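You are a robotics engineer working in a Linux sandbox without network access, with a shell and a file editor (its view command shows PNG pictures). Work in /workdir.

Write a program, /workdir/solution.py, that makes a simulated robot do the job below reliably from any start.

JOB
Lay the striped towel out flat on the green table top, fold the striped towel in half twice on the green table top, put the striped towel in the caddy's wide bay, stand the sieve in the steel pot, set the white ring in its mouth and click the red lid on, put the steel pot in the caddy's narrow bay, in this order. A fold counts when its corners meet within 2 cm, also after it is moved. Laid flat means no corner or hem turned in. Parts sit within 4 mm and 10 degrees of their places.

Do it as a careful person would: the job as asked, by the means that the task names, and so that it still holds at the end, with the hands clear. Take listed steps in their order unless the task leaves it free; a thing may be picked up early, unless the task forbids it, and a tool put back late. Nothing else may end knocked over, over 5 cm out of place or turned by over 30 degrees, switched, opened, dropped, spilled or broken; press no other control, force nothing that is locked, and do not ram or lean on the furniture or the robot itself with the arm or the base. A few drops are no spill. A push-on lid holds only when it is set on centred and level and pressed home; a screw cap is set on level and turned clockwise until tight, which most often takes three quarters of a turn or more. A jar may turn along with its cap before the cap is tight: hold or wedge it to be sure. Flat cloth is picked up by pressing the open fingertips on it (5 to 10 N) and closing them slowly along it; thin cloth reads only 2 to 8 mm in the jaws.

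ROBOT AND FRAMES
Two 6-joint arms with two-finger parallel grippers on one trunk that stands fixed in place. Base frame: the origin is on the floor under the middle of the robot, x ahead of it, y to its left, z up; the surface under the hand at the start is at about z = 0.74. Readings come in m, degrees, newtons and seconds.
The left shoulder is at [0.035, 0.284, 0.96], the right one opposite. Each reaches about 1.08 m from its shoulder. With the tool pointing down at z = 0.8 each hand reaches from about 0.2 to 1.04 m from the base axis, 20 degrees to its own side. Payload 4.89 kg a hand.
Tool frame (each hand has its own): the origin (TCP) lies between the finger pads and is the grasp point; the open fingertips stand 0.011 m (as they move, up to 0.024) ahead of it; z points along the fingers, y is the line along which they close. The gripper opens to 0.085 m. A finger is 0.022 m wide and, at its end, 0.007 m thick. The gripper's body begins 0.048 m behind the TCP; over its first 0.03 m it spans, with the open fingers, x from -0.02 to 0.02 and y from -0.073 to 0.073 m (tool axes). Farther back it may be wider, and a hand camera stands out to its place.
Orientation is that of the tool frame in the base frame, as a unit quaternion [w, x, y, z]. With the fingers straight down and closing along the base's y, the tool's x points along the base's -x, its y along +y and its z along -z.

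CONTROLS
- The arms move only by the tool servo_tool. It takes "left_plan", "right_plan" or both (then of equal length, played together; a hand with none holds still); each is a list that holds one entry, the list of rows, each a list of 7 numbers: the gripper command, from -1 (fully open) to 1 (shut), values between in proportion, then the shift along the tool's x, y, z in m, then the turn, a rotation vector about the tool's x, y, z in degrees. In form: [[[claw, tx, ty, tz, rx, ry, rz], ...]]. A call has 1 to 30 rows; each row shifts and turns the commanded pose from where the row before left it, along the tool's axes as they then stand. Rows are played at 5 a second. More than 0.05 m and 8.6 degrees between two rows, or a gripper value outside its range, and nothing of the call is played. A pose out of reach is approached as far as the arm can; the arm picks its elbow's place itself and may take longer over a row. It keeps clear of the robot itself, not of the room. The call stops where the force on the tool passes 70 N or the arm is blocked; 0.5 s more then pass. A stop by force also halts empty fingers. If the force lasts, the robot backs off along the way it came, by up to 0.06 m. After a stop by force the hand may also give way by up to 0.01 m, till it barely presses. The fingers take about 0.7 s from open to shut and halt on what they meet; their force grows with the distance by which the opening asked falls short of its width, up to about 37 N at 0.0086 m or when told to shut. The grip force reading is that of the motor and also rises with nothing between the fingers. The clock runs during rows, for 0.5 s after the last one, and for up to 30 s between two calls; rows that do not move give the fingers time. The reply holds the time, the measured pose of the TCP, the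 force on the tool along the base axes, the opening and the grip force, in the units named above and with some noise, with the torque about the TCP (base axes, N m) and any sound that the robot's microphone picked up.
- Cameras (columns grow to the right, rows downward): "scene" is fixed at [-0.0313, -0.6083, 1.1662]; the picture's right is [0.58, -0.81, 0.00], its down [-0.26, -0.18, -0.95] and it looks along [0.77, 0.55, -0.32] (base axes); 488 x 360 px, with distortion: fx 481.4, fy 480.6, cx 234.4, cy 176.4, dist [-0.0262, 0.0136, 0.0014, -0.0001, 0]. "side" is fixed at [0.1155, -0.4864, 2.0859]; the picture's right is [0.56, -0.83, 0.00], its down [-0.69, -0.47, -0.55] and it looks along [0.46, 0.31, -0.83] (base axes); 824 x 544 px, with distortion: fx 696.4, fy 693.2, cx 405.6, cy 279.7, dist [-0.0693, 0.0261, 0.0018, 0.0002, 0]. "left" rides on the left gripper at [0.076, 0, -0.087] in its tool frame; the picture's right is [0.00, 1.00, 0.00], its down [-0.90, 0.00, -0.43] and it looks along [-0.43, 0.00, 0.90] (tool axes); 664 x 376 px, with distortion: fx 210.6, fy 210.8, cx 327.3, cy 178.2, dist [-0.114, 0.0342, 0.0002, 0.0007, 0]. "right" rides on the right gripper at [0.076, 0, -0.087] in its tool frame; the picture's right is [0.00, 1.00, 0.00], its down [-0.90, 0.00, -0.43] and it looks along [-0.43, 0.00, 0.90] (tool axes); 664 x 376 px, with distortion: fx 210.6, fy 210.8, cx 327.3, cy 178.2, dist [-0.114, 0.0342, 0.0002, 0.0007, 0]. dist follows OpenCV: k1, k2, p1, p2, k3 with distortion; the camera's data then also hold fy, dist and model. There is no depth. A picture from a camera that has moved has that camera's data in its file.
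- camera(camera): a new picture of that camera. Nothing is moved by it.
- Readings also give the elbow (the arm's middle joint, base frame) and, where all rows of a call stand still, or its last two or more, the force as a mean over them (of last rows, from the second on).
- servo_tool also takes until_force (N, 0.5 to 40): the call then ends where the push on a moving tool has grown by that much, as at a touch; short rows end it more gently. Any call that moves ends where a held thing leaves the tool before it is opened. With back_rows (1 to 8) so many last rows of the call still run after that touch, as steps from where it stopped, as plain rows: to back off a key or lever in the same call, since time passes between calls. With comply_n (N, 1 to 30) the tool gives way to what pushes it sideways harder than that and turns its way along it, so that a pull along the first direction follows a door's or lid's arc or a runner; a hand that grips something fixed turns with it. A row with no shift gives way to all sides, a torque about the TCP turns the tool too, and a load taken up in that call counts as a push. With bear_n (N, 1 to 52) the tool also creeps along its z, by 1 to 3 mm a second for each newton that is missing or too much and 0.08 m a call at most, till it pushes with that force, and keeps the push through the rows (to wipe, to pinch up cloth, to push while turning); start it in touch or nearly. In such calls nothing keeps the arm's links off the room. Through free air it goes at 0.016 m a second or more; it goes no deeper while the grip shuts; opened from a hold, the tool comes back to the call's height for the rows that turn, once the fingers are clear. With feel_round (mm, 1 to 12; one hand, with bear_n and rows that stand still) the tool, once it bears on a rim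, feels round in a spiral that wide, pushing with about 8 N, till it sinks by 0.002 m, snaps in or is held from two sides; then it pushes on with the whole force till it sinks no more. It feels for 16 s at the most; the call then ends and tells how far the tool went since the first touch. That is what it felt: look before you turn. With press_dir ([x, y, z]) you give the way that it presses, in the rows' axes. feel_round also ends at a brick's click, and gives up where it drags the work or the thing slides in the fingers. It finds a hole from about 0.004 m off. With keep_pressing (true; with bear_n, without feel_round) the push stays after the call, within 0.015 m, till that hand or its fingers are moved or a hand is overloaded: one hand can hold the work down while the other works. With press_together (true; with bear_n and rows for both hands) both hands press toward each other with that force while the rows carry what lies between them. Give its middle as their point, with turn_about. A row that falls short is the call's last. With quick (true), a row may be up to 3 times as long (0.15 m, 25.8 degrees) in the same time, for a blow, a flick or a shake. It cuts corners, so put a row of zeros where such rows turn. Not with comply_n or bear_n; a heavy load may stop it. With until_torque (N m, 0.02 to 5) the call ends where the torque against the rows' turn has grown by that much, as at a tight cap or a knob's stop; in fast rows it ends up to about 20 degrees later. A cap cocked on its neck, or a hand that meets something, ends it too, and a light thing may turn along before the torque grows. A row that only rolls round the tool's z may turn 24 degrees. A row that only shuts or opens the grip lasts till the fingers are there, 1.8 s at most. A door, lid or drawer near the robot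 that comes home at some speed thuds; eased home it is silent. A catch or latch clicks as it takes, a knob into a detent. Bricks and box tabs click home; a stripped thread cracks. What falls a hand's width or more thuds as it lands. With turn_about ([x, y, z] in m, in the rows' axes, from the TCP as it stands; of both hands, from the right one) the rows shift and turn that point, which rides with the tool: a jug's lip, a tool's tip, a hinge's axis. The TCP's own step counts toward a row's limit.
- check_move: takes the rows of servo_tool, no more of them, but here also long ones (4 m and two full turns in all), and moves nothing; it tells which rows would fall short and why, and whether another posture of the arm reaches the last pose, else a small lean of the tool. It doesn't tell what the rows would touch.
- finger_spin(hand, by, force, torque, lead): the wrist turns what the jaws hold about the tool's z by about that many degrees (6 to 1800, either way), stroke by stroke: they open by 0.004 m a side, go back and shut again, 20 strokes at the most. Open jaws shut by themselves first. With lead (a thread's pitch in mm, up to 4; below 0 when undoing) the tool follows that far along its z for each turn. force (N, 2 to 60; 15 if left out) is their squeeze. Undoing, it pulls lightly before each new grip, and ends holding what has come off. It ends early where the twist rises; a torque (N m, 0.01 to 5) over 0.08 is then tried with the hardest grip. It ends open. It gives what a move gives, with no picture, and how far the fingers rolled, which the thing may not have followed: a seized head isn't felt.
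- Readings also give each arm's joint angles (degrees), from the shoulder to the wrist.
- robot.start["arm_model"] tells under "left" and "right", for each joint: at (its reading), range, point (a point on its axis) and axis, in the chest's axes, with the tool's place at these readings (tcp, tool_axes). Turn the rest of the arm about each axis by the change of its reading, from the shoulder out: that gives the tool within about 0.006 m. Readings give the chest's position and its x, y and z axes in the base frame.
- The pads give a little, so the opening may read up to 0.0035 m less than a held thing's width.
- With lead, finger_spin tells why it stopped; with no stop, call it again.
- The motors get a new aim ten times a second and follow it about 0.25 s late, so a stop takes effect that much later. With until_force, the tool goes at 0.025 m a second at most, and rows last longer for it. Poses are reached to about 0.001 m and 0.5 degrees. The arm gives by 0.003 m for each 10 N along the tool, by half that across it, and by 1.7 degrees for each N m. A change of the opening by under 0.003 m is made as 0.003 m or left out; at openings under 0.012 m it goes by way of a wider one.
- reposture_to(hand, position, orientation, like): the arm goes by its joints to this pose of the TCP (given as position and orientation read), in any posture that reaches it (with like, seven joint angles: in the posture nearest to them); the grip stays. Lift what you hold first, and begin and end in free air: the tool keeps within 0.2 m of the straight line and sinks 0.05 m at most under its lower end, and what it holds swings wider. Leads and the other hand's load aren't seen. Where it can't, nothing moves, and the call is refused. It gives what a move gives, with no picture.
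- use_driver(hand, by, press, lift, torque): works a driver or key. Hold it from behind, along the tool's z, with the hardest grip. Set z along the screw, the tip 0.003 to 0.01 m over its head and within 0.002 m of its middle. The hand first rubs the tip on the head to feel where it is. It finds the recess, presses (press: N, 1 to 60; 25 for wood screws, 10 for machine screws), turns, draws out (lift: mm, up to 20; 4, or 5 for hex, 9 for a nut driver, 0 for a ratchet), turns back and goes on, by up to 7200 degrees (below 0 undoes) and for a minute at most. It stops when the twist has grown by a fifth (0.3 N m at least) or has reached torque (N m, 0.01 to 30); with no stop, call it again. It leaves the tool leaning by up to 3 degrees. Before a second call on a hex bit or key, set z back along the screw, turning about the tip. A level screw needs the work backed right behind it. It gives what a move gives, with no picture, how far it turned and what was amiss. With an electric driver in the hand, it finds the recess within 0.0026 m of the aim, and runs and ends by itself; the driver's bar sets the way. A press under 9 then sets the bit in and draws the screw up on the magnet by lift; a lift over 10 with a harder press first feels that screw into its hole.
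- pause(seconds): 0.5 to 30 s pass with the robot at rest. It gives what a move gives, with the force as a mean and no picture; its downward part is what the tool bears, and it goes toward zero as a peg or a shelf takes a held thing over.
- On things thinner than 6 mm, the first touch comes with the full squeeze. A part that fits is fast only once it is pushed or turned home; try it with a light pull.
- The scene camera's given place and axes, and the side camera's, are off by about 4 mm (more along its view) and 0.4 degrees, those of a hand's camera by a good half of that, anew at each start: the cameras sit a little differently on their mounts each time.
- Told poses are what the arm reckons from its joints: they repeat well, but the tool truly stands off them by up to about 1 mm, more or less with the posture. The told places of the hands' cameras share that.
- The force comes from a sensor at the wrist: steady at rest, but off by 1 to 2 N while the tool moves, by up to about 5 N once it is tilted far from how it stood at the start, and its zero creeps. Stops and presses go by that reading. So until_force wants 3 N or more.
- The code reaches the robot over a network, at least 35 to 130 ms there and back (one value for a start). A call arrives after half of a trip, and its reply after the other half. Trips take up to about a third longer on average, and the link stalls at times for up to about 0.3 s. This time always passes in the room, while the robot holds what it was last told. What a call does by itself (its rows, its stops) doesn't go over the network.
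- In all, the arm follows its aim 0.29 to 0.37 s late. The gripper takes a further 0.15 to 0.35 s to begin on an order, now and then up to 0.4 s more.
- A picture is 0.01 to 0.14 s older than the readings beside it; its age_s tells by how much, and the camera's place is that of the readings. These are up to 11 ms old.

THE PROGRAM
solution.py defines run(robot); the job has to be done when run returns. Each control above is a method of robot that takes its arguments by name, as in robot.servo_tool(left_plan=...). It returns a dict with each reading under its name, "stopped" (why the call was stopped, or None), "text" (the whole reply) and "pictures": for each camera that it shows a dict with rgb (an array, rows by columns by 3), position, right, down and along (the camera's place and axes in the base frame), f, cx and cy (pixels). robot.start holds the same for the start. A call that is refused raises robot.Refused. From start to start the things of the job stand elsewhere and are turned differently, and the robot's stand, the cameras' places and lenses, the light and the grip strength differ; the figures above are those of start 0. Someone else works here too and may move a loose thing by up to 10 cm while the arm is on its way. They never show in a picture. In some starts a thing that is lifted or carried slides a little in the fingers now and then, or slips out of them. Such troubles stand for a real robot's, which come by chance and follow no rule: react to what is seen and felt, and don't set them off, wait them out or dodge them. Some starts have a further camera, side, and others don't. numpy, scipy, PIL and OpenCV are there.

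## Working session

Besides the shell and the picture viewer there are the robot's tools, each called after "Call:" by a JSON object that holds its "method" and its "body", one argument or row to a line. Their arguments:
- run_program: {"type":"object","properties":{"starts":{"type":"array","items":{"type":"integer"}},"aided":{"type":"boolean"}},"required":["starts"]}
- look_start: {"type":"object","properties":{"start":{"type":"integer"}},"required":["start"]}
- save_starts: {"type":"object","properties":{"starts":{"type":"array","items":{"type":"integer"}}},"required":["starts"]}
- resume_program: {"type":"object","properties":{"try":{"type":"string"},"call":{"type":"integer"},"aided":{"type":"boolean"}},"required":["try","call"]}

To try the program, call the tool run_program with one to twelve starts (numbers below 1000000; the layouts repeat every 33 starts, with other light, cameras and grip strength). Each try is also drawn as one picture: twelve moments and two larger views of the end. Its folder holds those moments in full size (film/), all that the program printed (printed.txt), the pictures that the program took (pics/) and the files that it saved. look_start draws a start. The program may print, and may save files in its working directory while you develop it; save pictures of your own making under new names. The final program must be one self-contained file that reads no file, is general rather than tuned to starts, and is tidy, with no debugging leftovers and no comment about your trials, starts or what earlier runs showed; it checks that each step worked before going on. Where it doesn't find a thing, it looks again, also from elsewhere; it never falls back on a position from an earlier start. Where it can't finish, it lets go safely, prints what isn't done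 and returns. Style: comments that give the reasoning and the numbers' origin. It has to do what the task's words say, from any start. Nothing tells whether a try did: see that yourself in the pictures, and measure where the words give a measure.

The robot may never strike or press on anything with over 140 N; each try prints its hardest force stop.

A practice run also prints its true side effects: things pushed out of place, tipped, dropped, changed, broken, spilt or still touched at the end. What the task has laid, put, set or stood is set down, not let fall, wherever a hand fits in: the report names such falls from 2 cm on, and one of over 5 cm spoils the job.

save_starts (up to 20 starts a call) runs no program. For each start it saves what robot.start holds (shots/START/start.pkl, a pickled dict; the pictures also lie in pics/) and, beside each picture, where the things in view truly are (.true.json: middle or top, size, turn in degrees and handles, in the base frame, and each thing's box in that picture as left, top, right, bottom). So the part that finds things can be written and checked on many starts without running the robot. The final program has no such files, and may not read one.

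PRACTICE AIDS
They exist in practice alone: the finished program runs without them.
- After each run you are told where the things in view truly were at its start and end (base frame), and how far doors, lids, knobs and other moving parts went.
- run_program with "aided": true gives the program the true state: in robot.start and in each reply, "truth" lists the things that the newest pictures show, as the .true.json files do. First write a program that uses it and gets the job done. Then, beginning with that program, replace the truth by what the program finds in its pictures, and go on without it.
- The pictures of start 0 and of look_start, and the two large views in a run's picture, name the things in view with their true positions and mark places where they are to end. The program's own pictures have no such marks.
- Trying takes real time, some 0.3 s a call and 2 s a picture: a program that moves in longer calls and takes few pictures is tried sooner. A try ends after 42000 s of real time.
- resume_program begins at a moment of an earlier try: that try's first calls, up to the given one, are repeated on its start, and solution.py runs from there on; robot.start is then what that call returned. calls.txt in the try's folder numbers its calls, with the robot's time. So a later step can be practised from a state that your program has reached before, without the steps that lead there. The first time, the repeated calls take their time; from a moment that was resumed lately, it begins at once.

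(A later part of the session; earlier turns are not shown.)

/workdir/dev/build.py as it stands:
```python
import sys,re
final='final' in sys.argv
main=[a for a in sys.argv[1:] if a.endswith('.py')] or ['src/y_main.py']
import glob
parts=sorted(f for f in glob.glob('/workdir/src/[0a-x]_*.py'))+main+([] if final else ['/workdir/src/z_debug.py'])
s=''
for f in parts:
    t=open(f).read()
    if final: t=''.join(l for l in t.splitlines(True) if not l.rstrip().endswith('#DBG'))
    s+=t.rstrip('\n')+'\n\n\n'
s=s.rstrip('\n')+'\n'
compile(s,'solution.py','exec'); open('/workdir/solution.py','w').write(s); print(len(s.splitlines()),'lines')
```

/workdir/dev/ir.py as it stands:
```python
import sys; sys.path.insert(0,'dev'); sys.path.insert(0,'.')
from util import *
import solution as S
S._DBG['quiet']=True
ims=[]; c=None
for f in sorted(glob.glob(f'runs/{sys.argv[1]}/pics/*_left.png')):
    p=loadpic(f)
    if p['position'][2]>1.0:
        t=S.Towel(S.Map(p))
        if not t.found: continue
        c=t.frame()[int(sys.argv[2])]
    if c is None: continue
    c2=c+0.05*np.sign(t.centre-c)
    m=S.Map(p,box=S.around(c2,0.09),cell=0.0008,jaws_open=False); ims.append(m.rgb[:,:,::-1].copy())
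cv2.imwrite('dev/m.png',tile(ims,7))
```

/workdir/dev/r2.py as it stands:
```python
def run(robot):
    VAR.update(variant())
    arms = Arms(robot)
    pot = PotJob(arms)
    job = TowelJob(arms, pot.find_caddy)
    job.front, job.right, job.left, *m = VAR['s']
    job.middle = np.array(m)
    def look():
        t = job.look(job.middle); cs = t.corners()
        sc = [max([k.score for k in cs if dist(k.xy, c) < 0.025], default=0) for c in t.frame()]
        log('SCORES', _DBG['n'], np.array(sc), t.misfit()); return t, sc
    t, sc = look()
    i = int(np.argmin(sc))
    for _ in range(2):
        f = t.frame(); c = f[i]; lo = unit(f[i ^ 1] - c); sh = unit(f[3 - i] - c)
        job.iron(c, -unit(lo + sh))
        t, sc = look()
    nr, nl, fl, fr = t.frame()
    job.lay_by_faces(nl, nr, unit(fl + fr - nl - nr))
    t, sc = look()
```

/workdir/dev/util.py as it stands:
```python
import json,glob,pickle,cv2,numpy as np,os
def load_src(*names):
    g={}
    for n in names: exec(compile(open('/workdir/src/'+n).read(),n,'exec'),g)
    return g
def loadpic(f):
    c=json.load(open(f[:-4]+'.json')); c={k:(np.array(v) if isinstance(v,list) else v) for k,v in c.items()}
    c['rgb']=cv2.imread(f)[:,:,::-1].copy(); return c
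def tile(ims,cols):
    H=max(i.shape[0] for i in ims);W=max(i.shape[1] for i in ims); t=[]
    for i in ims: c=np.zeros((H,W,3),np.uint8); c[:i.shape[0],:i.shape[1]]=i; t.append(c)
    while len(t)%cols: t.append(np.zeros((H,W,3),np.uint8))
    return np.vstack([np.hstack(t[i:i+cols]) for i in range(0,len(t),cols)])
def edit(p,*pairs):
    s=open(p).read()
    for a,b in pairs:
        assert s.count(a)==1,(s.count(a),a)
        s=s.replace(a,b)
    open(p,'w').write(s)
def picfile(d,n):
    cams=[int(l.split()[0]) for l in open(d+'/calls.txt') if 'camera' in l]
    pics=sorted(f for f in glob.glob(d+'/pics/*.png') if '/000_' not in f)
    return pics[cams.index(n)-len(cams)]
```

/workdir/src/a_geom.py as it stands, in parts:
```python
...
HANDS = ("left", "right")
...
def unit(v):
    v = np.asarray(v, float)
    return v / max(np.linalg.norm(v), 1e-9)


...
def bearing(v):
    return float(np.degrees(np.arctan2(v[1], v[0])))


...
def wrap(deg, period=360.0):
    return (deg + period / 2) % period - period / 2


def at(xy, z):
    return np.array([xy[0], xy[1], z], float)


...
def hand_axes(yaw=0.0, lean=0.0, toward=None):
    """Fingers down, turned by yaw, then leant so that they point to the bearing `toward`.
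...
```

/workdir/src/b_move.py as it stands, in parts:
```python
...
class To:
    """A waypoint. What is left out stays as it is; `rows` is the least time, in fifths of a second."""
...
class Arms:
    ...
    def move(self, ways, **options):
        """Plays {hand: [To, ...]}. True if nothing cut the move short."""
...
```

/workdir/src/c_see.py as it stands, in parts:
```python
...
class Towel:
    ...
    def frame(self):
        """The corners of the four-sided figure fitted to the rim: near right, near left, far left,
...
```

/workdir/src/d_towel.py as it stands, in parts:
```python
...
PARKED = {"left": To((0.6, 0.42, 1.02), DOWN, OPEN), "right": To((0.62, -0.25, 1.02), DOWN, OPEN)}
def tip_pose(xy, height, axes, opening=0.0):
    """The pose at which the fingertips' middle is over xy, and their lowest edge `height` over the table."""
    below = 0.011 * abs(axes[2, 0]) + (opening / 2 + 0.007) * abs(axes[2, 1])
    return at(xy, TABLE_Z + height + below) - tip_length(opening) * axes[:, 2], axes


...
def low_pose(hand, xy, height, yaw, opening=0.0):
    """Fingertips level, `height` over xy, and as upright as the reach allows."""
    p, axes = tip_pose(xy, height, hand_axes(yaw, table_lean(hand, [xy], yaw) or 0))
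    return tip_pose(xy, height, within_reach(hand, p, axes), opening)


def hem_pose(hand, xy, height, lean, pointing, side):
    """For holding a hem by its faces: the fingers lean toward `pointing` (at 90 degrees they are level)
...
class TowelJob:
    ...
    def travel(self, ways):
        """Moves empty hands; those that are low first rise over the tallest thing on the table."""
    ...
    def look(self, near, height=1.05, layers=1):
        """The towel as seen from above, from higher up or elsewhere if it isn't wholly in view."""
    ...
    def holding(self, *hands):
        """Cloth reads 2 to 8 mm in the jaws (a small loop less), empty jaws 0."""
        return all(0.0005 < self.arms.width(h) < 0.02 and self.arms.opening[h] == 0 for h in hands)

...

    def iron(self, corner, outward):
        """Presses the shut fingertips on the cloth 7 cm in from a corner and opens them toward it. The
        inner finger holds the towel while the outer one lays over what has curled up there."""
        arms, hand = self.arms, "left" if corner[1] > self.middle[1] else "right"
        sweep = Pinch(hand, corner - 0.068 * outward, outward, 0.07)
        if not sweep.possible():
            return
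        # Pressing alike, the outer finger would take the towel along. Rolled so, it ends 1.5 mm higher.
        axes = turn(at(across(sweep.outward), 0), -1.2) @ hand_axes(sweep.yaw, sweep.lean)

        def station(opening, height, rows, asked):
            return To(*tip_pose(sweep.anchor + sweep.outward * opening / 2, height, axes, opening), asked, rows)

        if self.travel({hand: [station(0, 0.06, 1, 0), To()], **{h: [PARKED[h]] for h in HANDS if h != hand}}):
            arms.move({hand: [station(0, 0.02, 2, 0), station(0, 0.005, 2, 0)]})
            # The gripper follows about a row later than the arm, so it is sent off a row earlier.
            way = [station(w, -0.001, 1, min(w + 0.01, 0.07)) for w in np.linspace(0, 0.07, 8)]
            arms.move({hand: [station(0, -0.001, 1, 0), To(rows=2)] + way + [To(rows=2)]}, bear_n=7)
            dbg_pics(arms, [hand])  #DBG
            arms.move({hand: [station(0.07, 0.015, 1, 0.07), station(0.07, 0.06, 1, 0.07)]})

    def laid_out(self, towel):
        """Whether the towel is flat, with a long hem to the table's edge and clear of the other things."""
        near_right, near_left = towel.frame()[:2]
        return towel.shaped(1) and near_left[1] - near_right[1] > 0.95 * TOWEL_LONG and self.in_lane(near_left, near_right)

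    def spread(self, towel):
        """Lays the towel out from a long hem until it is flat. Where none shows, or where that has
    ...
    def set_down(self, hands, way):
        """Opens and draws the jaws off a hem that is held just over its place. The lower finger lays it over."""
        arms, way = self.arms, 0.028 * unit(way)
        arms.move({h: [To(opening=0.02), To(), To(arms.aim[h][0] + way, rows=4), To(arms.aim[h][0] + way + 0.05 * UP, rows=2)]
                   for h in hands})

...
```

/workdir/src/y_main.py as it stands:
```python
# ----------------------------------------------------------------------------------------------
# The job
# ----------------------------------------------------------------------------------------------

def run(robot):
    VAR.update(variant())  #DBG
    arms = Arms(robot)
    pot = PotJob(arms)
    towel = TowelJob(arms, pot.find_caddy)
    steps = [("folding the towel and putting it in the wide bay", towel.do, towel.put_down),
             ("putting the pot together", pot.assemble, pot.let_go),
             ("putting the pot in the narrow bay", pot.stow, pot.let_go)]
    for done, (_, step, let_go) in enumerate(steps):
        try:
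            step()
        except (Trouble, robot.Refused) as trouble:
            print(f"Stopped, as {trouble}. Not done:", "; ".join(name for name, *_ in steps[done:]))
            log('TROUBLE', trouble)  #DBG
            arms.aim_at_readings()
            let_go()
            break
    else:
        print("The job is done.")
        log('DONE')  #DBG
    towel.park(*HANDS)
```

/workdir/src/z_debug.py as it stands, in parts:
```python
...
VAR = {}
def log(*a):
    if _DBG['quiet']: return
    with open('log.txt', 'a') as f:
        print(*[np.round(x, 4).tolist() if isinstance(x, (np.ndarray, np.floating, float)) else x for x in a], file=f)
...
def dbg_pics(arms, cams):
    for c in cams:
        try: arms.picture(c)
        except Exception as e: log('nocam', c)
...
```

```bash
cd /workdir; cp src/d_towel.py dev/d_towel_045.py; python3 - <<'E'
import sys; sys.path.insert(0,'dev')
from util import edit
s=open('src/d_towel.py').read()
a=s.index('    def iron(self'); b=s.index('    def laid_out(self')
new='''    def uncurl(self, corner, inward):
        """A creased corner springs back up however it is pressed. So it is taken between the upright
        fingers and lifted, and they lean till the cloth's weight bends the crease the other way."""
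        arms = self.arms
        hand, side = ("left", 1) if inward[1] < 0 else ("right", -1)
        crease, yaw, sideways = corner + 0.02 * inward, wrap(bearing(inward) - 90, 180), np.array([0, -side])

        def upright(ahead, height, opening, rows):
            return To(*low_pose(hand, crease + ahead * inward, height, yaw), opening, rows)

        self.travel({hand: [upright(0, 0.05, 0.044, 1), To()], **{h: [PARKED[h]] for h in HANDS if h != hand}})
        dbg_pics(arms, [hand])  #DBG
        # The fingertips close 3 mm over the flat cloth, so they catch only what stands up.
        arms.move({hand: [upright(0, 0.02, 0.044, 2), upright(0, 0.005, 0.044, 2), To(), To(opening=0, rows=5), To(rows=4)]})
        dbg_pics(arms, [hand])  #DBG
        if self.holding(hand):
            axes = hand_axes(yaw, 30, bearing(sideways))
            arms.move({hand: [upright(0.02, 0.06, 0, 3), To(*hem_pose(hand, crease + 0.1 * inward, 0.13, VAR.get('lean', 80), sideways, side)), To(rows=5)]})
            dbg_pics(arms, [hand, 'scene'])  #DBG
            arms.move({hand: [To(*tip_pose(crease + 0.04 * inward, 0.08, hand_axes(yaw, 45, bearing(sideways)))), To(*tip_pose(crease - 0.003 * inward, 0.02, axes), rows=4), To()]})
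            dbg_pics(arms, [hand])  #DBG
        self.set_down([hand], at(-inward, 0.5))

'''
open('src/d_towel.py','w').write(s[:a]+new+s[b:])
edit('dev/r2.py',("""    for _ in range(2):
        f = t.frame(); c = f[i]; lo = unit(f[i ^ 1] - c); sh = unit(f[3 - i] - c)
        job.iron(c, -unit(lo + sh))
        t, sc = look()
""","""    i = VAR.get('i', i)
    for k in range(2):
        f = t.frame(); c = f[i]; lo = unit(f[i ^ 1] - c); sh = unit(f[3 - i] - c)
        job.uncurl(c, unit(lo + sh))
        t, sc = look()
        if sc[i] > 0.45: break
"""))
E
python3 dev/build.py dev/r2.py
cat > /tmp/var.json <<'E'
[{"s":[0.607,-0.122,0.47,0.777,0.143]}]
E
echo 0 > /tmp/ctr
grep -n "TRUE\|^hem\|^hang\|shape" runs/037_start340/log.txt | cut -c1-230 | tail -50; sed -n 36,44p runs/033_start328/calls.txt | cut -c1-100
```

```text
1976 lines
531:shape? 1 [0.2574, 0.2779, 0.388, 0.4136] 0.0195 0.0013
535:hem True [([0.916, 0.354], 0.57), ([0.905, -0.053], 0.92)] [(-92, 0), (88, 2)]
544:   TRUE [[0.897, 0.346, 0.751], [0.639, 0.317, 0.759], [0.643, -0.083, 0.741], [0.901, -0.057, 0.754]] open 0.94 top 0.759 d01,23,03,12,02,13 [260, 260, 403, 400, 499, 457]
546:shape? 1 [0.262, 0.2694, 0.398, 0.4121] 0.0164 0.0012
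549:hem False [([0.632, 0.306], 0.0), ([0.648, -0.083], 0.94)] [(-88, 0), (92, 0)]
560:   TRUE [[0.631, 0.369, 0.741], [0.902, 0.359, 0.741], [0.902, -0.04, 0.758], [0.65, -0.044, 0.741]] open 0.98 top 0.759 d01,23,03,12,02,13 [271, 253, 413, 399, 491, 475]
562:shape? 1 [0.2749, 0.2756, 0.4106, 0.4106] 0.016 0.0028
566:hem faces [0.6336, 0.3656] [0.65, -0.044]
569:   TRUE [[0.631, 0.369, 0.741], [0.902, 0.359, 0.741], [0.902, -0.04, 0.758], [0.65, -0.044, 0.741]] open 0.98 top 0.759 d01,23,03,12,02,13 [271, 253, 413, 399, 491, 475]
571:   TRUE [[0.631, 0.369, 0.741], [0.902, 0.359, 0.741], [0.902, -0.04, 0.758], [0.65, -0.044, 0.741]] open 0.98 top 0.759 d01,23,03,12,02,13 [271, 253, 413, 399, 491, 475]
583:   TRUE [[0.586, 0.366, 0.747], [0.857, 0.348, 0.741], [0.842, -0.052, 0.758], [0.591, -0.044, 0.742]] open 0.98 top 0.759 d01,23,03,12,02,13 [272, 252, 410, 401, 490, 474]
585:   TRUE [[0.586, 0.366, 0.747], [0.857, 0.348, 0.741], [0.842, -0.052, 0.758], [0.591, -0.044, 0.742]] open 0.98 top 0.759 d01,23,03,12,02,13 [272, 252, 410, 401, 490, 474]
588:   TRUE [[0.584, 0.366, 0.749], [0.853, 0.349, 0.741], [0.843, -0.052, 0.758], [0.587, -0.043, 0.74]] open 0.98 top 0.759 d01,23,03,12,02,13 [270, 257, 409, 401, 492, 474]
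590:   TRUE [[0.584, 0.366, 0.749], [0.853, 0.349, 0.741], [0.843, -0.052, 0.758], [0.587, -0.043, 0.74]] open 0.98 top 0.759 d01,23,03,12,02,13 [270, 257, 409, 401, 492, 474]
597:   TRUE [[0.911, 0.352, 0.746], [0.645, 0.337, 0.759], [0.635, -0.066, 0.741], [0.903, -0.059, 0.754]] open 0.99 top 0.759 d01,23,03,12,02,13 [267, 268, 411, 404, 501, 473]
599:shape? 1 [0.2697, 0.2779, 0.407, 0.4131] 0.0106 0.001
603:hang [0.6385, -0.0662] 1.0
611:   TRUE [[0.672, 0.02, 0.745], [0.766, 0.149, 0.741], [0.749, 0.44, 0.888], [0.733, 0.341, 0.752]] open 0.39 top 0.893 d01,23,03,12,02,13 [160, 169, 327, 326, 450, 195]
623:   TRUE [[0.901, -0.094, 0.768], [0.714, 0.041, 0.741], [0.912, 0.385, 0.747], [0.68, 0.248, 0.751]] open 0.56 top 0.768 d01,23,03,12,02,13 [232, 269, 408, 397, 480, 210]
625:shape? 1 [0.2338, 0.2338, 0.49, 0.49] 0.1363 0.005
628:hem True [([0.681, 0.246], 1.0), ([0.906, -0.101], 0.78)] [(-57, 0), (128, -22)]
637:   TRUE [[0.911, -0.041, 0.746], [0.641, -0.035, 0.741], [0.631, 0.37, 0.745], [0.904, 0.362, 0.741]] open 0.97 top 0.755 d01,23,03,12,02,13 [270, 273, 403, 405, 497, 476]
639:shape? 1 [0.2709, 0.2757, 0.3981, 0.4074] 0.0122 0.001
643:hem True [([0.899, 0.359], 1.0), ([0.907, -0.042], 1.0)] [(-89, 0), (91, 6)]
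652:   TRUE [[0.906, -0.051, 0.741], [0.635, -0.043, 0.741], [0.63, 0.362, 0.746], [0.902, 0.351, 0.741]] open 0.98 top 0.755 d01,23,03,12,02,13 [271, 272, 402, 405, 497, 476]
654:shape? 1 [0.2694, 0.2731, 0.4002, 0.4122] 0.0144 0.001
658:hem True [([0.897, 0.351], 1.0), ([0.902, -0.049], 0.57)] [(-89, 0), (91, 2)]
667:   TRUE [[0.902, -0.057, 0.744], [0.631, -0.048, 0.741], [0.629, 0.358, 0.746], [0.901, 0.348, 0.741]] open 0.98 top 0.754 d01,23,03,12,02,13 [271, 272, 405, 406, 497, 479]
669:shape? 1 [0.272, 0.2721, 0.4049, 0.4132] 0.0146 0.001
673:hem True [([0.897, 0.347], 1.0), ([0.898, -0.058], 0.72)] [(-90, 0), (90, 0)]
682:   TRUE [[0.901, -0.057, 0.741], [0.631, -0.046, 0.741], [0.63, 0.36, 0.746], [0.902, 0.351, 0.741]] open 0.99 top 0.754 d01,23,03,12,02,13 [270, 272, 408, 406, 497, 481]
684:shape? 1 [0.272, 0.2721, 0.406, 0.4116] 0.0128 0.001
688:hang [0.6299, 0.3566] 1.0
696:   TRUE [[0.79, 0.01, 0.743], [0.763, 0.157, 0.741], [0.747, 0.422, 0.894], [0.784, 0.253, 0.741]] open 0.35 top 0.894 d01,23,03,12,02,13 [149, 231, 243, 306, 441, 98]
708:   TRUE [[0.888, -0.095, 0.741], [0.673, 0.06, 0.741], [0.888, 0.392, 0.742], [0.659, 0.242, 0.752]] open 0.6 top 0.757 d01,23,03,12,02,13 [265, 274, 408, 396, 487, 183]
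710:shape? 1 [0.221, 0.2337, 0.2513, 0.4781] 0.0354 0.0044
712:hem False [([0.659, 0.242], 1.0), ([0.886, -0.092], 0.0)] [(-56, 0), (124, -8)]
723:   TRUE [[0.882, -0.058, 0.75], [0.8, 0.188, 0.744], [0.641, 0.345, 0.756], [0.904, 0.343, 0.742]] open 0.48 top 0.764 d01,23,03,12,02,13 [259, 263, 402, 224, 470, 187]
725:shape? 1 [0.272, 0.272, 0.408, 0.408] 0.2285 0.125
726:hang [0.888, -0.058] 0.0
734:   TRUE [[0.743, 0.429, 0.872], [0.755, 0.269, 0.741], [0.648, 0.167, 0.743], [0.693, 0.079, 0.76]] open 0.23 top 0.905 d01,23,03,12,02,13 [207, 100, 371, 148, 307, 201]
746:   TRUE [[0.886, 0.349, 0.745], [0.783, 0.151, 0.742], [0.709, -0.096, 0.741], [0.839, -0.046, 0.746]] open 0.41 top 0.774 d01,23,03,12,02,13 [223, 139, 398, 258, 479, 205]
748:shape? 1 [0.0243, 0.2219, 0.4185, 0.4885] 0.0236 0.0042
751:hem False [([0.872, 0.352], 0.0), ([0.905, -0.053], 0.82)] [(-85, 0), (95, 2)]
762:   TRUE [[0.91, 0.347, 0.745], [0.788, 0.163, 0.759], [0.705, -0.095, 0.741], [0.858, -0.051, 0.745]] open 0.43 top 0.765 d01,23,03,12,02,13 [221, 159, 401, 272, 487, 226]
764:shape? 1 [0.0325, 0.2202, 0.3974, 0.4844] 0.02 0.0018
766:hem False [([0.886, 0.35], 0.0), ([0.912, -0.058], 0.88)] [(-86, 0), (94, 6)]
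777:   TRUE [[0.895, 0.356, 0.741], [0.79, 0.169, 0.751], [0.685, -0.075, 0.745], [0.85, -0.044, 0.749]] open 0.43 top 0.761 d01,23,03,12,02,13 [215, 168, 403, 266, 479, 221]
779:shape? 1 [0.1907, 0.1907, 0.4755, 0.4755] 0.1423 0.0032
781:hang [0.9, -0.054] 1.0
36 70.1 s servo_tool
37 72.8 s servo_tool
38 75.1 s servo_tool
39 75.2 s camera
40 76.5 s servo_tool
41 76.5 s camera
42 79.0 s servo_tool
43 80.3 s servo_tool
44 83.4 s servo_tool
```

Call:
{"method": "resume_program", "body": {
  "try": "033_start328",
  "call": 40,
  "aided": true
}}

```text
start 328: the program ran to its end; ended at 139 s after 34 calls; force stops 0; side effects: none; picture: runs/046_start328/film.png
truly, at the start (base frame, m): striped towel middle [0.927, 0.206, 0.762], its own corners [[0.807, 0.177, 0.755], [0.88, 0.222, 0.741], [1.044, 0.27, 0.743], [0.923, 0.232, 0.795]], 19% lying open; green table top top [0.875, 0.15, 0.74], turned -90.0 degrees; caddy's wide bay top [0.905, -0.213, 0.745], turned -90.0 degrees; steel pot middle [0.663, -0.136, 0.768], turned -6.0 degrees; brass sieve middle [0.65, -0.217, 0.764], turned -103.0 degrees; splash ring middle [0.727, -0.236, 0.747], turned -101.0 degrees; washer lid middle [0.69, -0.319, 0.75], turned -51.0 degrees; caddy's narrow bay top [0.905, -0.34, 0.745], turned -90.0 degrees
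truly, at the end (base frame, m): striped towel middle [0.766, 0.138, 0.741], its own corners [[0.906, 0.346, 0.744], [0.633, 0.34, 0.749], [0.631, -0.072, 0.745], [0.905, -0.067, 0.741]], 98% lying open; green table top top [0.875, 0.15, 0.74], turned -90.0 degrees; caddy's wide bay top [0.905, -0.213, 0.745], turned -90.0 degrees; steel pot middle [0.663, -0.136, 0.768], turned -6.0 degrees; brass sieve middle [0.65, -0.217, 0.764], turned -103.0 degrees; splash ring middle [0.727, -0.236, 0.747], turned -101.0 degrees; washer lid middle [0.69, -0.319, 0.75], turned -51.0 degrees; caddy's narrow bay top [0.905, -0.34, 0.745], turned -90.0 degrees; wooden caddy middle [0.905, -0.25, 0.756], turned -90.0 degrees
truly, parts that move: door lever turns from 0 (shut) to 40 (open) degrees: -0 at the start, -0 to -0 on the way, -0 at the end
```

```bash
cd /workdir; cut -c1-220 runs/046_start328/log.txt | head -80; python3 dev/ir.py 046_start328 0
```

```text
{'s': [0.607, -0.122, 0.47, 0.777, 0.143]}
[1] t=77.6 +77.6 2 rows {'quick': True} | l [0.7772, 0.1427, 1.0505] e=[0.2, -0.3, 0.5] F=[0.7, 0.5, -0.2] w=0.0851 | r [0.6207, -0.2494, 1.0203] e=[0.7, 0.6, 0.3] F=[-0.2, 0.8, 0.0] w=0.0848
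[2] cam left
   TRUE [[0.651, 0.368, 0.741], [0.922, 0.344, 0.741], [0.907, -0.058, 0.743], [0.649, -0.028, 0.756]] open 0.99 top 0.756 d01,23,03,12,02,13 [272, 260, 396, 402, 497, 462]
SCORES 2 [0.0, 1.0, 0.5705, 1.0] 0.017
[3] t=79.8 +2.2 5 rows {'quick': True} | r [0.6409, -0.0323, 0.8137] e=[-0.8, 1.1, 0.0] F=[0.1, 0.2, -0.5] w=0.0442 | l [0.5998, 0.42, 1.0201] e=[-0.2, -0.0, 0.1] F=[-0.1, -0.6, -0.3] w=0.0851
[4] cam right
   TRUE [[0.651, 0.368, 0.741], [0.922, 0.344, 0.741], [0.907, -0.058, 0.743], [0.649, -0.028, 0.756]] open 0.99 top 0.756 d01,23,03,12,02,13 [272, 260, 396, 402, 497, 462]
[5] t=89.5 +9.7 14 rows  | r [0.6408, -0.0328, 0.7683] e=[-0.9, 0.6, -0.4] F=[-0.1, 0.9, 0.0] w=0.0019
[6] cam right
   TRUE [[0.651, 0.368, 0.741], [0.922, 0.344, 0.741], [0.905, -0.062, 0.742], [0.643, -0.034, 0.759]] open 0.99 top 0.759 d01,23,03,12,02,13 [272, 264, 402, 406, 499, 470]
[7] t=94.5 +5.0 21 rows  | r [0.7153, 0.0109, 0.8736] e=[-0.3, 0.3, -0.5] F=[0.0, -0.2, 1.6] w=0.0019
[8] cam right
   TRUE [[0.651, 0.368, 0.741], [0.922, 0.344, 0.741], [0.903, -0.062, 0.742], [0.716, 0.02, 0.872]] open 0.85 top 0.872 d01,23,03,12,02,13 [272, 242, 377, 406, 498, 406]
[9] cam scene
   TRUE [[0.651, 0.368, 0.741], [0.922, 0.344, 0.741], [0.903, -0.062, 0.742], [0.717, 0.02, 0.872]] open 0.85 top 0.872 d01,23,03,12,02,13 [272, 241, 378, 406, 498, 405]
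[10] t=97.9 +3.4 13 rows  | r [0.6383, -0.0468, 0.7864] e=[-1.1, 0.4, -0.5] F=[0.4, 0.1, 0.6] w=0.0019
[11] cam right
   TRUE [[0.648, 0.365, 0.741], [0.919, 0.343, 0.741], [0.9, -0.067, 0.741], [0.64, -0.043, 0.779]] open 1.0 top 0.779 d01,23,03,12,02,13 [272, 264, 410, 410, 500, 478]
[12] t=100.7 +2.8 8 rows  | r [0.6203, -0.0639, 0.8493] e=[-0.6, 0.2, -0.1] F=[-0.5, 0.3, 0.1] w=0.0198
[13] t=103.5 +2.8 6 rows {'quick': True} | l [0.7769, 0.143, 1.0506] e=[-0.1, -0.0, 0.6] F=[0.1, 0.5, -0.2] w=0.0851 | r [0.6198, -0.2501, 1.0198] e=[-0.2, -0.1, -0.2] F=[-0.3, 0.8, -1.0] w=0.0851
[14] cam left
   TRUE [[0.648, 0.365, 0.741], [0.919, 0.343, 0.741], [0.9, -0.066, 0.741], [0.628, -0.047, 0.754]] open 1.0 top 0.754 d01,23,03,12,02,13 [272, 273, 413, 409, 499, 487]
SCORES 14 [1.0, 1.0, 0.625, 1.0] 0.0048
hem faces [0.6451, 0.3652] [0.6209, -0.0498]
[15] t=106.7 +3.2 7 rows {'quick': True} | l [0.69, 0.3374, 0.8147] e=[1.5, -0.1, -1.0] F=[0.5, 0.4, 0.0] w=0.0 | r [0.6664, -0.0272, 0.8146] e=[-0.9, 0.4, -1.1] F=[0.2, 0.9, 0.1] w=0.0
[16] cam left
   TRUE [[0.648, 0.365, 0.741], [0.919, 0.343, 0.741], [0.9, -0.066, 0.741], [0.628, -0.047, 0.754]] open 1.0 top 0.754 d01,23,03,12,02,13 [272, 273, 413, 409, 499, 487]
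mount left [0.0007, -0.0004]
[17] cam right
   TRUE [[0.648, 0.365, 0.741], [0.919, 0.343, 0.741], [0.9, -0.066, 0.741], [0.628, -0.047, 0.754]] open 1.0 top 0.754 d01,23,03,12,02,13 [272, 273, 413, 409, 499, 487]
mount right [0.0006, -0.0008]
   corner [0.6467, 0.3665] vs guess [2.0, 1.0] vs true [-1.0, 2.0] bare 0.75
   corner [0.6249, -0.0434] vs guess [4.0, 6.0] vs true [-3.0, 4.0] bare 0.6944
[18] t=108.5 +1.8 4 rows  | l [0.6918, 0.3389, 0.7686] e=[1.7, 0.0, -0.8] F=[0.5, -0.2, -0.3] w=0.0 | r [0.6708, -0.0212, 0.7685] e=[-0.5, 0.0, -0.9] F=[0.2, 0.6, 0.3] w=0.0
[19] t=110.6 +2.1 7 rows {'bear_n': 5} | l [0.6335, 0.3415, 0.7659] e=[2.5, -0.3, 2.5] F=[2.1, -0.4, 6.3] w=0.0 | r [0.632, -0.0187, 0.7648] e=[0.0, 0.0, 1.4] F=[1.0, 1.3, 3.4] w=0.0
[20] t=111.9 +1.3 3 rows  | l [0.6321, 0.3419, 0.8233] e=[-1.4, 0.4, -1.1] F=[0.2, 0.1, -0.1] w=0.0 | r [0.6314, -0.0187, 0.8222] e=[-0.6, -0.0, -1.1] F=[0.0, 0.6, -1.1] w=0.0
edge [np.float64(0.605), np.float64(0.606)] [[0.6, 0.3488], [0.601, -0.0257]] -0.0
   lean left 60
   lean right 90
[21] t=114.2 +2.3 7 rows {'quick': True} | l [0.5696, 0.3491, 0.751] e=[-1.1, 0.3, -1.4] F=[0.7, -0.8, 0.9] w=0.0608 | r [0.5531, -0.0255, 0.7457] e=[-1.1, 0.2, -1.3] F=[-2.7, -0.1, 0.2] w=0.0595
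[22] t=116.5 +2.3 8 rows  | l [0.5981, 0.349, 0.7746] e=[-0.6, 0.2, -1.8] F=[0.8, -0.9, 0.5] w=0.0608 | r [0.5817, -0.0258, 0.7705] e=[-0.5, -0.1, -0.5] F=[-2.7, 0.0, -0.2] w=0.0595
[23] cam left
   TRUE [[0.589, 0.364, 0.745], [0.862, 0.357, 0.741], [0.863, -0.055, 0.741], [0.591, -0.046, 0.755]] open 0.99 top 0.755 d01,23,03,12,02,13 [273, 273, 410, 412, 501, 486]
[24] cam right
   TRUE [[0.589, 0.364, 0.745], [0.862, 0.357, 0.741], [0.863, -0.055, 0.741], [0.591, -0.046, 0.755]] open 0.99 top 0.755 d01,23,03,12,02,13 [273, 273, 410, 412, 501, 486]
[25] t=119.8 +3.3 9 rows  | l [0.5791, 0.349, 0.7514] e=[-0.4, 0.2, -1.4] F=[0.8, -1.1, 1.0] w=0.0019 | r [0.5764, -0.0262, 0.7402] e=[-0.9, -0.5, -0.8] F=[-2.6, 0.2, 0.9] w=0.0019
[26] cam left
   TRUE [[0.586, 0.363, 0.747], [0.854, 0.361, 0.741], [0.863, -0.051, 0.741], [0.588, -0.046, 0.741]] open 0.98 top 0.75 d01,23,03,12,02,13 [268, 275, 409, 412, 498, 486]
[27] cam right
   TRUE [[0.586, 0.363, 0.747], [0.854, 0.361, 0.741], [0.863, -0.051, 0.741], [0.588, -0.046, 0.741]] open 0.98 top 0.75 d01,23,03,12,02,13 [268, 275, 409, 412, 498, 486]
[28] t=123.9 +4.1 12 rows  | l [0.5929, 0.3487, 0.9616] e=[-2.2, -0.1, -1.5] F=[-0.1, 0.1, -0.2] w=0.0016 | r [0.5957, -0.025, 0.9617] e=[-0.4, 0.7, -1.4] F=[-0.9, 0.4, -0.6] w=0.0019
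[29] t=125.8 +1.9 6 rows  | l [0.7035, 0.3303, 1.0626] e=[-2.0, 0.0, -1.1] F=[-0.4, 0.0, -0.6] w=0.0016 | r [0.7048, -0.0446, 1.0615] e=[-0.7, -0.3, -2.2] F=[0.0, 0.6, -0.7] w=0.0019
[30] t=130.8 +5.0 21 rows  | l [0.8909, 0.3303, 0.7755] e=[-1.7, 0.0, -0.2] F=[-0.6, -0.4, 0.3] w=0.0016 | r [0.8917, -0.0449, 0.7737] e=[-0.9, 0.2, -2.3] F=[0.1, 0.6, -0.1] w=0.0019
[31] t=133.5 +2.7 8 rows  | l [0.9106, 0.3307, 0.8247] e=[-1.4, 0.4, -1.0] F=[0.1, -0.1, -0.5] w=0.0221 | r [0.9114, -0.0443, 0.8233] e=[-0.6, 0.8, -2.7] F=[0.1, 0.6, -0.1] w=0.0221
[32] t=136.7 +3.2 7 rows {'quick': True} | l [0.775, 0.1435, 1.0485] e=[-2.0, 0.5, -1.5] F=[0.2, 0.2, -0.3] w=0.0851 | r [0.6202, -0.2509, 1.0187] e=[0.2, -0.9, -1.3] F=[0.1, 0.5, -0.1] w=0.0848
[33] cam left
   TRUE [[0.906, 0.346, 0.744], [0.633, 0.34, 0.749], [0.631, -0.072, 0.745], [0.905, -0.067, 0.741]] open 0.98 top 0.749 d01,23,03,12,02,13 [273, 274, 413, 412, 500, 490]
[34] t=138.7 +2.0 1 rows {'quick': True} | r [0.6193, -0.2504, 1.019] e=[-0.7, -0.4, -1.0] F=[0.1, 0.6, -0.2] w=0.0848
SCORES 34 [1.0, 0.875, 1.0, 1.0] 0.0046
```

View /workdir/dev/m.png

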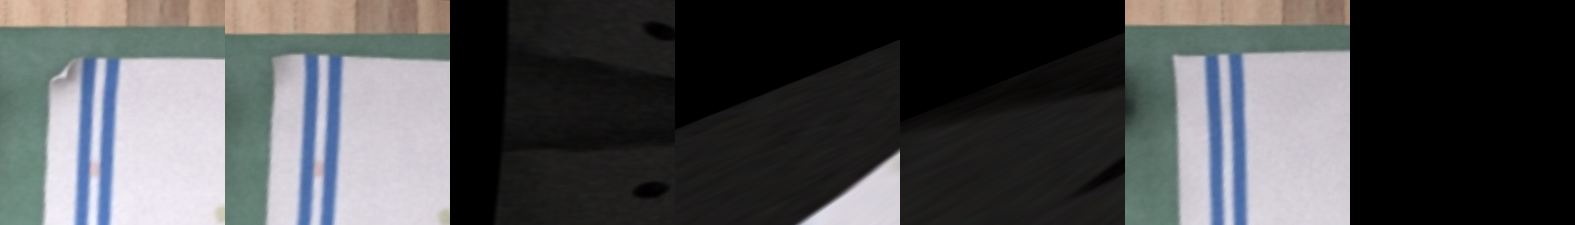

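```bash
cd /workdir
sed -n 664,668p runs/037_start340/log.txt | cut -c1-120; sed -n 557,561p runs/037_start340/log.txt | cut -c1-120;  python3 - <<'E'
import re
L=open('/workdir/runs/037_start340/log.txt').read().split('\n')
for i in (559,596,636,651,666,681):
    print(i+1,L[i-2][:40],'|',L[i-1][:30])
E
grep -n "" runs/037_start340/calls.txt | sed -n '1,3p'
cat > /tmp/var.json <<'E'
[{"s":[0.607,-0.118,0.466,0.777,0.147],"i":0},{"s":[0.657,-0.12,0.474,0.827,0.145]}]
E
echo 0 > /tmp/ctr
```

```text
[393] t=808.9 +2.7 8 rows  | l [0.9114, 0.3292, 0.823] e=[-0.6, -0.1, -2.7] F=[-0.7, 0.8, 0.0] w=0.0224 | r [0.9109, -0.
[394] t=811.2 +2.3 7 rows {'quick': True} | l [0.7769, 0.1468, 1.0481] e=[-0.1, -0.2, -1.9] F=[-0.4, 0.0, -0.2] w=0.0851
[395] cam left
   TRUE [[0.902, -0.057, 0.744], [0.631, -0.048, 0.741], [0.629, 0.358, 0.746], [0.901, 0.348, 0.741]] open 0.98 top 0.7
[396] t=812.4 +1.2 1 rows {'quick': True} | r [0.6185, -0.2505, 1.017] e=[-1.5, -0.5, -3.0] F=[0.7, 0.8, -0.3] w=0.0851
[329] t=665.5 +2.7 8 rows  | l [0.9111, 0.325, 0.8244] e=[-0.9, 0.7, -1.3] F=[-0.3, 0.9, 0.0] w=0.0217 | r [0.9136, -0.0
[330] t=668.3 +2.8 7 rows {'quick': True} | l [0.7775, 0.1472, 1.05] e=[0.5, 0.2, 0.0] F=[-0.6, 0.0, -0.4] w=0.0851 | r 
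[331] cam left
   TRUE [[0.631, 0.369, 0.741], [0.902, 0.359, 0.741], [0.902, -0.04, 0.758], [0.65, -0.044, 0.741]] open 0.98 top 0.759
[332] t=669.4 +1.1 1 rows {'quick': True} | r [0.6203, -0.2503, 1.0212] e=[0.3, -0.3, 1.2] F=[-0.0, 0.2, 0.1] w=0.0851
560 [330] t=668.3 +2.8 7 rows {'quick': True | [331] cam left
597 [350] t=701.5 +2.3 7 rows {'quick': True | [351] cam left
637 [376] t=770.6 +2.5 8 rows {'quick': True | [377] cam left
652 [385] t=790.9 +2.3 7 rows {'quick': True | [386] cam left
667 [394] t=811.2 +2.3 7 rows {'quick': True | [395] cam left
682 [403] t=832.3 +2.4 7 rows {'quick': True | [404] cam left
1:1 2.0 s servo_tool
2:2 2.1 s camera
3:3 3.5 s servo_tool
```

```bash
cd /workdir; python3 - <<'E'
import pickle,numpy as np
R=pickle.load(open('dev/flawstat.pkl','rb'))
for d,n,last,sides,mis,sc,dd,z,k in R:
    if min(sc)<0.45 or mis>0.0095:
        print(d,n,last,np.round(sides*1000).astype(int).tolist(),round(mis*1000),'sc',np.round(sc,2).tolist(),'off',[round(x*1000) for x in dd],'z',[round(x*1000) for x in z])
E
cat > /tmp/var.json <<'E'
[{"s":[0.657,-0.12,0.474,0.827,0.145]}]
E
echo 0 > /tmp/ctr
```

```text
025_200 165 p [247, 265, 415, 420] 11 sc [0.86, 0.5, 0.64, 0.75] off [10, 15, 7, 37] z [0, 14, 16, 2]
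025_200 338 H [268, 278, 398, 416] 14 sc [0.66, 1.0, 0.88, 0.95] off [17, 8, 2, 13] z [0, 9, 0, 12]
025_208 38 p [259, 277, 391, 409] 10 sc [1.0, 0.64, 0.61, 1.0] off [8, 11, 18, 3] z [4, 0, 3, 15]
025_212 199 p [276, 276, 406, 416] 14 sc [1.0, 1.0, 0.51, 0.0] off [6, 10, 3, 31] z [2, 0, 2, 17]
025_215 196 f [272, 277, 410, 416] 11 sc [1.0, 0.0, 1.0, 1.0] off [5, 23, 3, 3] z [0, 12, 6, 0]
025_215 262 f [272, 279, 410, 416] 13 sc [1.0, 0.0, 1.0, 0.52] off [5, 21, 3, 6] z [0, 12, 7, 0]
025_215 270 p [274, 276, 408, 417] 14 sc [1.0, 0.0, 1.0, 1.0] off [6, 22, 1, 3] z [0, 12, 7, 0]
025_215 296 p [274, 279, 400, 413] 10 sc [0.46, 1.0, 1.0, 1.0] off [11, 3, 12, 8] z [0, 4, 16, 12]
025_217 207 f [274, 274, 400, 415] 12 sc [1.0, 0.88, 1.0, 1.0] off [6, 6, 2, 5] z [0, 3, 5, 9]
025_217 372 p [271, 274, 373, 382] 13 sc [0.0, 1.0, 0.88, 0.42] off [22, 7, 1, 4] z [19, 0, 14, 17]
025_217 381 p [275, 279, 384, 384] 5 sc [0.0, 1.0, 1.0, 0.0] off [32, 2, 14, 24] z [0, 0, 17, 7]
025_218 226 f [275, 282, 390, 404] 8 sc [1.0, 0.0, 0.31, 1.0] off [16, 14, 9, 9] z [5, 0, 0, 14]
025_218 270 p [286, 286, 414, 414] 45 sc [0.0, 0.94, 0.82, 0.0] off [97, 14, 11, 36] z [17, 0, 13, 32]
025_219 40 p [267, 284, 391, 415] 13 sc [0.74, 1.0, 0.88, 1.0] off [14, 5, 18, 14] z [0, 1, 21, 19]
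025_219 173 p [273, 278, 406, 417] 9 sc [1.0, 0.53, 0.31, 1.0] off [5, 6, 7, 5] z [0, 0, 4, 12]
027_16 39 p [252, 287, 403, 404] 28 sc [1.0, 0.0, 0.92, 1.0] off [13, 38, 4, 4] z [2, 0, 4, 5]
027_16 151 p [270, 279, 406, 416] 10 sc [1.0, 1.0, 0.86, 0.69] off [9, 10, 9, 8] z [2, 0, 1, 2]
027_268 31 p [248, 295, 399, 407] 37 sc [1.0, 0.0, 0.0, 1.0] off [13, 44, 41, 17] z [2, 11, 16, 15]
027_273 28 p [274, 276, 403, 410] 8 sc [0.71, 1.0, 1.0, 0.0] off [10, 2, 11, 8] z [0, 0, 17, 2]
027_277 123 p [279, 280, 413, 419] 7 sc [1.0, 1.0, 0.31, 1.0] off [4, 5, 16, 2] z [1, 2, 7, 4]
027_277 142 f [282, 282, 417, 421] 11 sc [1.0, 0.0, 0.88, 1.0] off [3, 13, 6, 5] z [0, 0, 5, 0]
027_277 150 p [273, 277, 410, 425] 11 sc [1.0, 0.0, 1.0, 1.0] off [3, 13, 8, 5] z [0, 0, 9, 0]
027_277 180 p [277, 281, 408, 421] 10 sc [0.76, 1.0, 0.92, 0.88] off [10, 5, 16, 5] z [6, 1, 18, 9]
027_277 373 p [277, 277, 409, 417] 12 sc [0.44, 1.0, 1.0, 0.81] off [14, 3, 19, 9] z [14, 6, 17, 0]
027_282 62 p [272, 276, 396, 414] 14 sc [0.38, 1.0, 0.0, 1.0] off [24, 9, 5, 8] z [17, 0, 0, 5]
027_283 49 f [278, 278, 412, 417] 6 sc [1.0, 1.0, 1.0, 0.0] off [4, 5, 2, 14] z [0, 0, 2, 0]
033_321 119 p [276, 278, 366, 383] 13 sc [0.0, 1.0, 0.92, 0.0] off [48, 7, 9, 30] z [5, 8, 17, 13]
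033_321 130 p [271, 279, 383, 400] 9 sc [0.0, 1.0, 0.46, 0.35] off [20, 6, 4, 9] z [0, 0, 4, 16]
033_321 139 p [275, 279, 414, 421] 54 sc [1.0, 1.0, 1.0, 0.0] off [9, 3, 14, 99] z [10, 8, 16, 1]
033_325 110 p [270, 274, 403, 413] 6 sc [0.83, 1.0, 0.32, 0.0] off [6, 7, 9, 6] z [0, 4, 0, 0]
033_328 41 f [275, 279, 410, 415] 16 sc [0.0, 1.0, 0.61, 1.0] off [29, 4, 7, 5] z [15, 0, 0, 2]
033_328 51 p [273, 277, 414, 417] 15 sc [0.0, 1.0, 0.32, 0.66] off [27, 4, 14, 2] z [16, 0, 0, 0]
033_328 62 p [276, 279, 406, 418] 11 sc [1.0, 0.39, 1.0, 0.31] off [5, 15, 2, 20] z [6, 9, 8, 0]
033_328 71 p [221, 273, 418, 421] 17 sc [0.0, 1.0, 0.92, 0.74] off [21, 1, 26, 2] z [10, 0, 13, 14]
033_328 190 p [272, 279, 404, 409] 10 sc [1.0, 0.77, 1.0, 0.71] off [4, 13, 2, 4] z [6, 11, 9, 0]
033_329 21 H [263, 280, 390, 414] 9 sc [1.0, 0.92, 0.31, 1.0] off [9, 11, 10, 10] z [0, 1, 0, 19]
037_330 32 p [275, 280, 368, 369] 7 sc [1.0, 0.0, 0.0, 1.0] off [6, 41, 34, 4] z [0, 2, 2, 7]
037_330 43 p [277, 282, 367, 371] 5 sc [1.0, 0.0, 0.0, 1.0] off [5, 42, 38, 5] z [0, 1, 14, 8]
037_330 52 p [274, 283, 368, 372] 10 sc [1.0, 0.0, 0.0, 1.0] off [5, 43, 42, 2] z [0, 0, 8, 8]
037_330 62 p [277, 284, 363, 376] 16 sc [1.0, 0.0, 0.0, 0.62] off [6, 43, 46, 19] z [0, 2, 43, 17]
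037_330 91 p [275, 282, 408, 418] 9 sc [0.94, 1.0, 0.31, 0.68] off [9, 6, 13, 7] z [0, 0, 0, 0]
037_331 40 p [275, 285, 404, 419] 8 sc [1.0, 1.0, 0.42, 1.0] off [8, 9, 10, 7] z [3, 0, 7, 13]
037_331 256 p [278, 281, 410, 419] 11 sc [0.57, 0.92, 1.0, 1.0] off [15, 6, 6, 5] z [4, 0, 7, 10]
037_331 383 p [267, 281, 401, 416] 10 sc [1.0, 1.0, 0.86, 0.94] off [13, 8, 6, 7] z [6, 2, 16, 7]
037_332 180 p [239, 245, 412, 419] 11 sc [1.0, 1.0, 0.75, 0.0] off [11, 8, 24, 48] z [2, 0, 38, 1]
037_333 48 p [279, 281, 402, 416] 7 sc [1.0, 0.0, 0.92, 0.94] off [10, 23, 14, 4] z [0, 0, 16, 6]
037_333 68 f [276, 282, 400, 423] 6 sc [1.0, 1.0, 0.0, 1.0] off [7, 12, 12, 1] z [2, 0, 14, 9]
037_333 150 p [262, 281, 400, 404] 10 sc [0.0, 1.0, 0.4, 0.92] off [19, 17, 25, 4] z [21, 14, 0, 0]
037_333 159 p [275, 278, 397, 428] 12 sc [1.0, 1.0, 1.0, 0.0] off [10, 10, 8, 15] z [0, 0, 0, 0]
037_333 171 p [278, 279, 404, 422] 4 sc [0.0, 1.0, 1.0, 1.0] off [15, 9, 7, 6] z [24, 5, 14, 13]
037_333 191 f [278, 281, 395, 427] 11 sc [1.0, 1.0, 1.0, 0.0] off [12, 11, 6, 6] z [0, 0, 0, 0]
037_333 213 f [279, 281, 402, 419] 5 sc [0.0, 1.0, 1.0, 1.0] off [15, 8, 6, 3] z [18, 3, 14, 9]
037_333 337 p [274, 278, 400, 411] 8 sc [1.0, 0.0, 1.0, 0.59] off [11, 23, 24, 8] z [0, 0, 12, 0]
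037_333 357 f [276, 281, 397, 421] 12 sc [1.0, 0.34, 0.0, 1.0] off [12, 20, 14, 2] z [8, 0, 17, 10]
037_333 369 p [280, 280, 401, 415] 6 sc [1.0, 0.0, 1.0, 1.0] off [7, 21, 14, 4] z [0, 0, 13, 7]
037_333 388 f [275, 284, 396, 422] 9 sc [1.0, 0.86, 0.0, 1.0] off [12, 14, 13, 4] z [9, 0, 16, 10]
037_333 408 f [278, 281, 402, 420] 6 sc [1.0, 0.38, 1.0, 1.0] off [9, 23, 14, 2] z [0, 0, 3, 4]
037_336 30 p [268, 284, 404, 415] 10 sc [1.0, 0.0, 0.82, 0.92] off [5, 8, 10, 9] z [5, 0, 12, 15]
037_336 59 f [274, 278, 412, 414] 8 sc [1.0, 0.35, 1.0, 1.0] off [3, 5, 3, 3] z [0, 0, 7, 0]
037_336 320 p [276, 276, 359, 365] 15 sc [0.0, 1.0, 1.0, 0.0] off [40, 2, 8, 53] z [0, 6, 14, 0]
037_336 330 p [273, 277, 361, 371] 7 sc [0.0, 0.78, 0.94, 0.0] off [38, 5, 5, 44] z [2, 0, 2, 21]
037_336 340 p [278, 278, 367, 371] 6 sc [0.0, 0.94, 1.0, 0.0] off [40, 3, 14, 33] z [0, 1, 16, 11]
037_336 350 p [275, 281, 370, 370] 4 sc [0.0, 1.0, 0.92, 0.0] off [42, 3, 2, 36] z [0, 2, 11, 9]
037_338 32 p [267, 284, 392, 414] 12 sc [1.0, 1.0, 0.49, 1.0] off [4, 7, 20, 15] z [0, 0, 6, 15]
037_339 133 p [275, 280, 412, 417] 5 sc [1.0, 1.0, 0.39, 1.0] off [10, 9, 10, 7] z [0, 0, 3, 0]
037_340 179 p [194, 267, 408, 417] 21 sc [1.0, 0.75, 0.33, 0.0] off [2, 5, 4, 30] z [2, 0, 17, 1]
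037_340 266 f [271, 277, 410, 411] 11 sc [0.88, 0.0, 1.0, 1.0] off [6, 17, 6, 1] z [0, 20, 5, 6]
037_340 275 p [271, 272, 409, 414] 11 sc [0.92, 0.0, 1.0, 0.0] off [4, 16, 5, 9] z [0, 19, 4, 0]
037_340 312 p [257, 278, 388, 414] 19 sc [1.0, 0.0, 0.57, 0.92] off [9, 24, 20, 15] z [0, 19, 8, 17]
037_340 321 p [262, 269, 398, 412] 16 sc [0.94, 0.0, 0.42, 0.66] off [6, 22, 16, 6] z [0, 18, 10, 13]
037_340 331 p [275, 276, 411, 411] 16 sc [0.75, 0.82, 0.0, 1.0] off [9, 4, 13, 14] z [0, 0, 0, 17]
037_340 351 f [270, 278, 407, 413] 11 sc [1.0, 0.34, 1.0, 0.92] off [6, 16, 9, 4] z [0, 18, 5, 13]
037_340 377 p [271, 276, 398, 407] 12 sc [0.0, 1.0, 1.0, 1.0] off [12, 12, 8, 9] z [0, 4, 0, 5]
037_340 386 p [269, 273, 400, 412] 14 sc [0.0, 1.0, 1.0, 0.57] off [14, 7, 4, 8] z [0, 5, 0, 0]
037_340 395 p [272, 272, 405, 413] 15 sc [0.0, 1.0, 1.0, 0.72] off [14, 7, 5, 6] z [0, 5, 0, 3]
037_340 404 p [272, 272, 406, 412] 13 sc [0.0, 1.0, 0.88, 0.94] off [12, 7, 6, 5] z [0, 5, 0, 0]
```

Call:
{"method": "resume_program", "body": {
  "try": "027_start283",
  "call": 48,
  "aided": true
}}

```text
start 283: the program ran to its end; ended at 177 s after 41 calls; force stops 0; side effects: none; picture: runs/047_start283/film.png
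truly, at the start (base frame, m): striped towel middle [0.912, 0.129, 0.76], its own corners [[0.805, 0.078, 0.76], [0.864, 0.156, 0.741], [1.026, 0.213, 0.741], [0.962, 0.033, 0.741]], 23% lying open; caddy's wide bay top [0.955, -0.213, 0.745], turned -90.0 degrees; steel pot middle [0.73, -0.153, 0.768], turned 56.0 degrees; brass sieve middle [0.706, -0.264, 0.764], turned -107.0 degrees; splash ring middle [0.771, -0.26, 0.747], turned 179.0 degrees; washer lid middle [0.735, -0.356, 0.75], turned -16.0 degrees; caddy's narrow bay top [0.955, -0.34, 0.745], turned -90.0 degrees; wooden caddy middle [0.955, -0.25, 0.756], turned -90.0 degrees
truly, at the end (base frame, m): striped towel middle [0.817, 0.148, 0.741], its own corners [[0.68, 0.358, 0.741], [0.957, 0.353, 0.744], [0.955, -0.058, 0.751], [0.693, -0.046, 0.748]], 99% lying open; green table top top [0.925, 0.15, 0.74], turned -90.0 degrees; caddy's wide bay top [0.955, -0.213, 0.745], turned -90.0 degrees; steel pot middle [0.73, -0.153, 0.768], turned 56.0 degrees; brass sieve middle [0.706, -0.264, 0.764], turned -107.0 degrees; splash ring middle [0.771, -0.26, 0.747], turned 179.0 degrees; washer lid middle [0.735, -0.356, 0.75], turned -16.0 degrees; caddy's narrow bay top [0.955, -0.34, 0.745], turned -90.0 degrees; wooden caddy middle [0.955, -0.25, 0.756], turned -90.0 degrees
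truly, parts that move: door lever turns from 0 (shut) to 40 (open) degrees: -0 at the start, -0 to -0 on the way, -0 at the end
```

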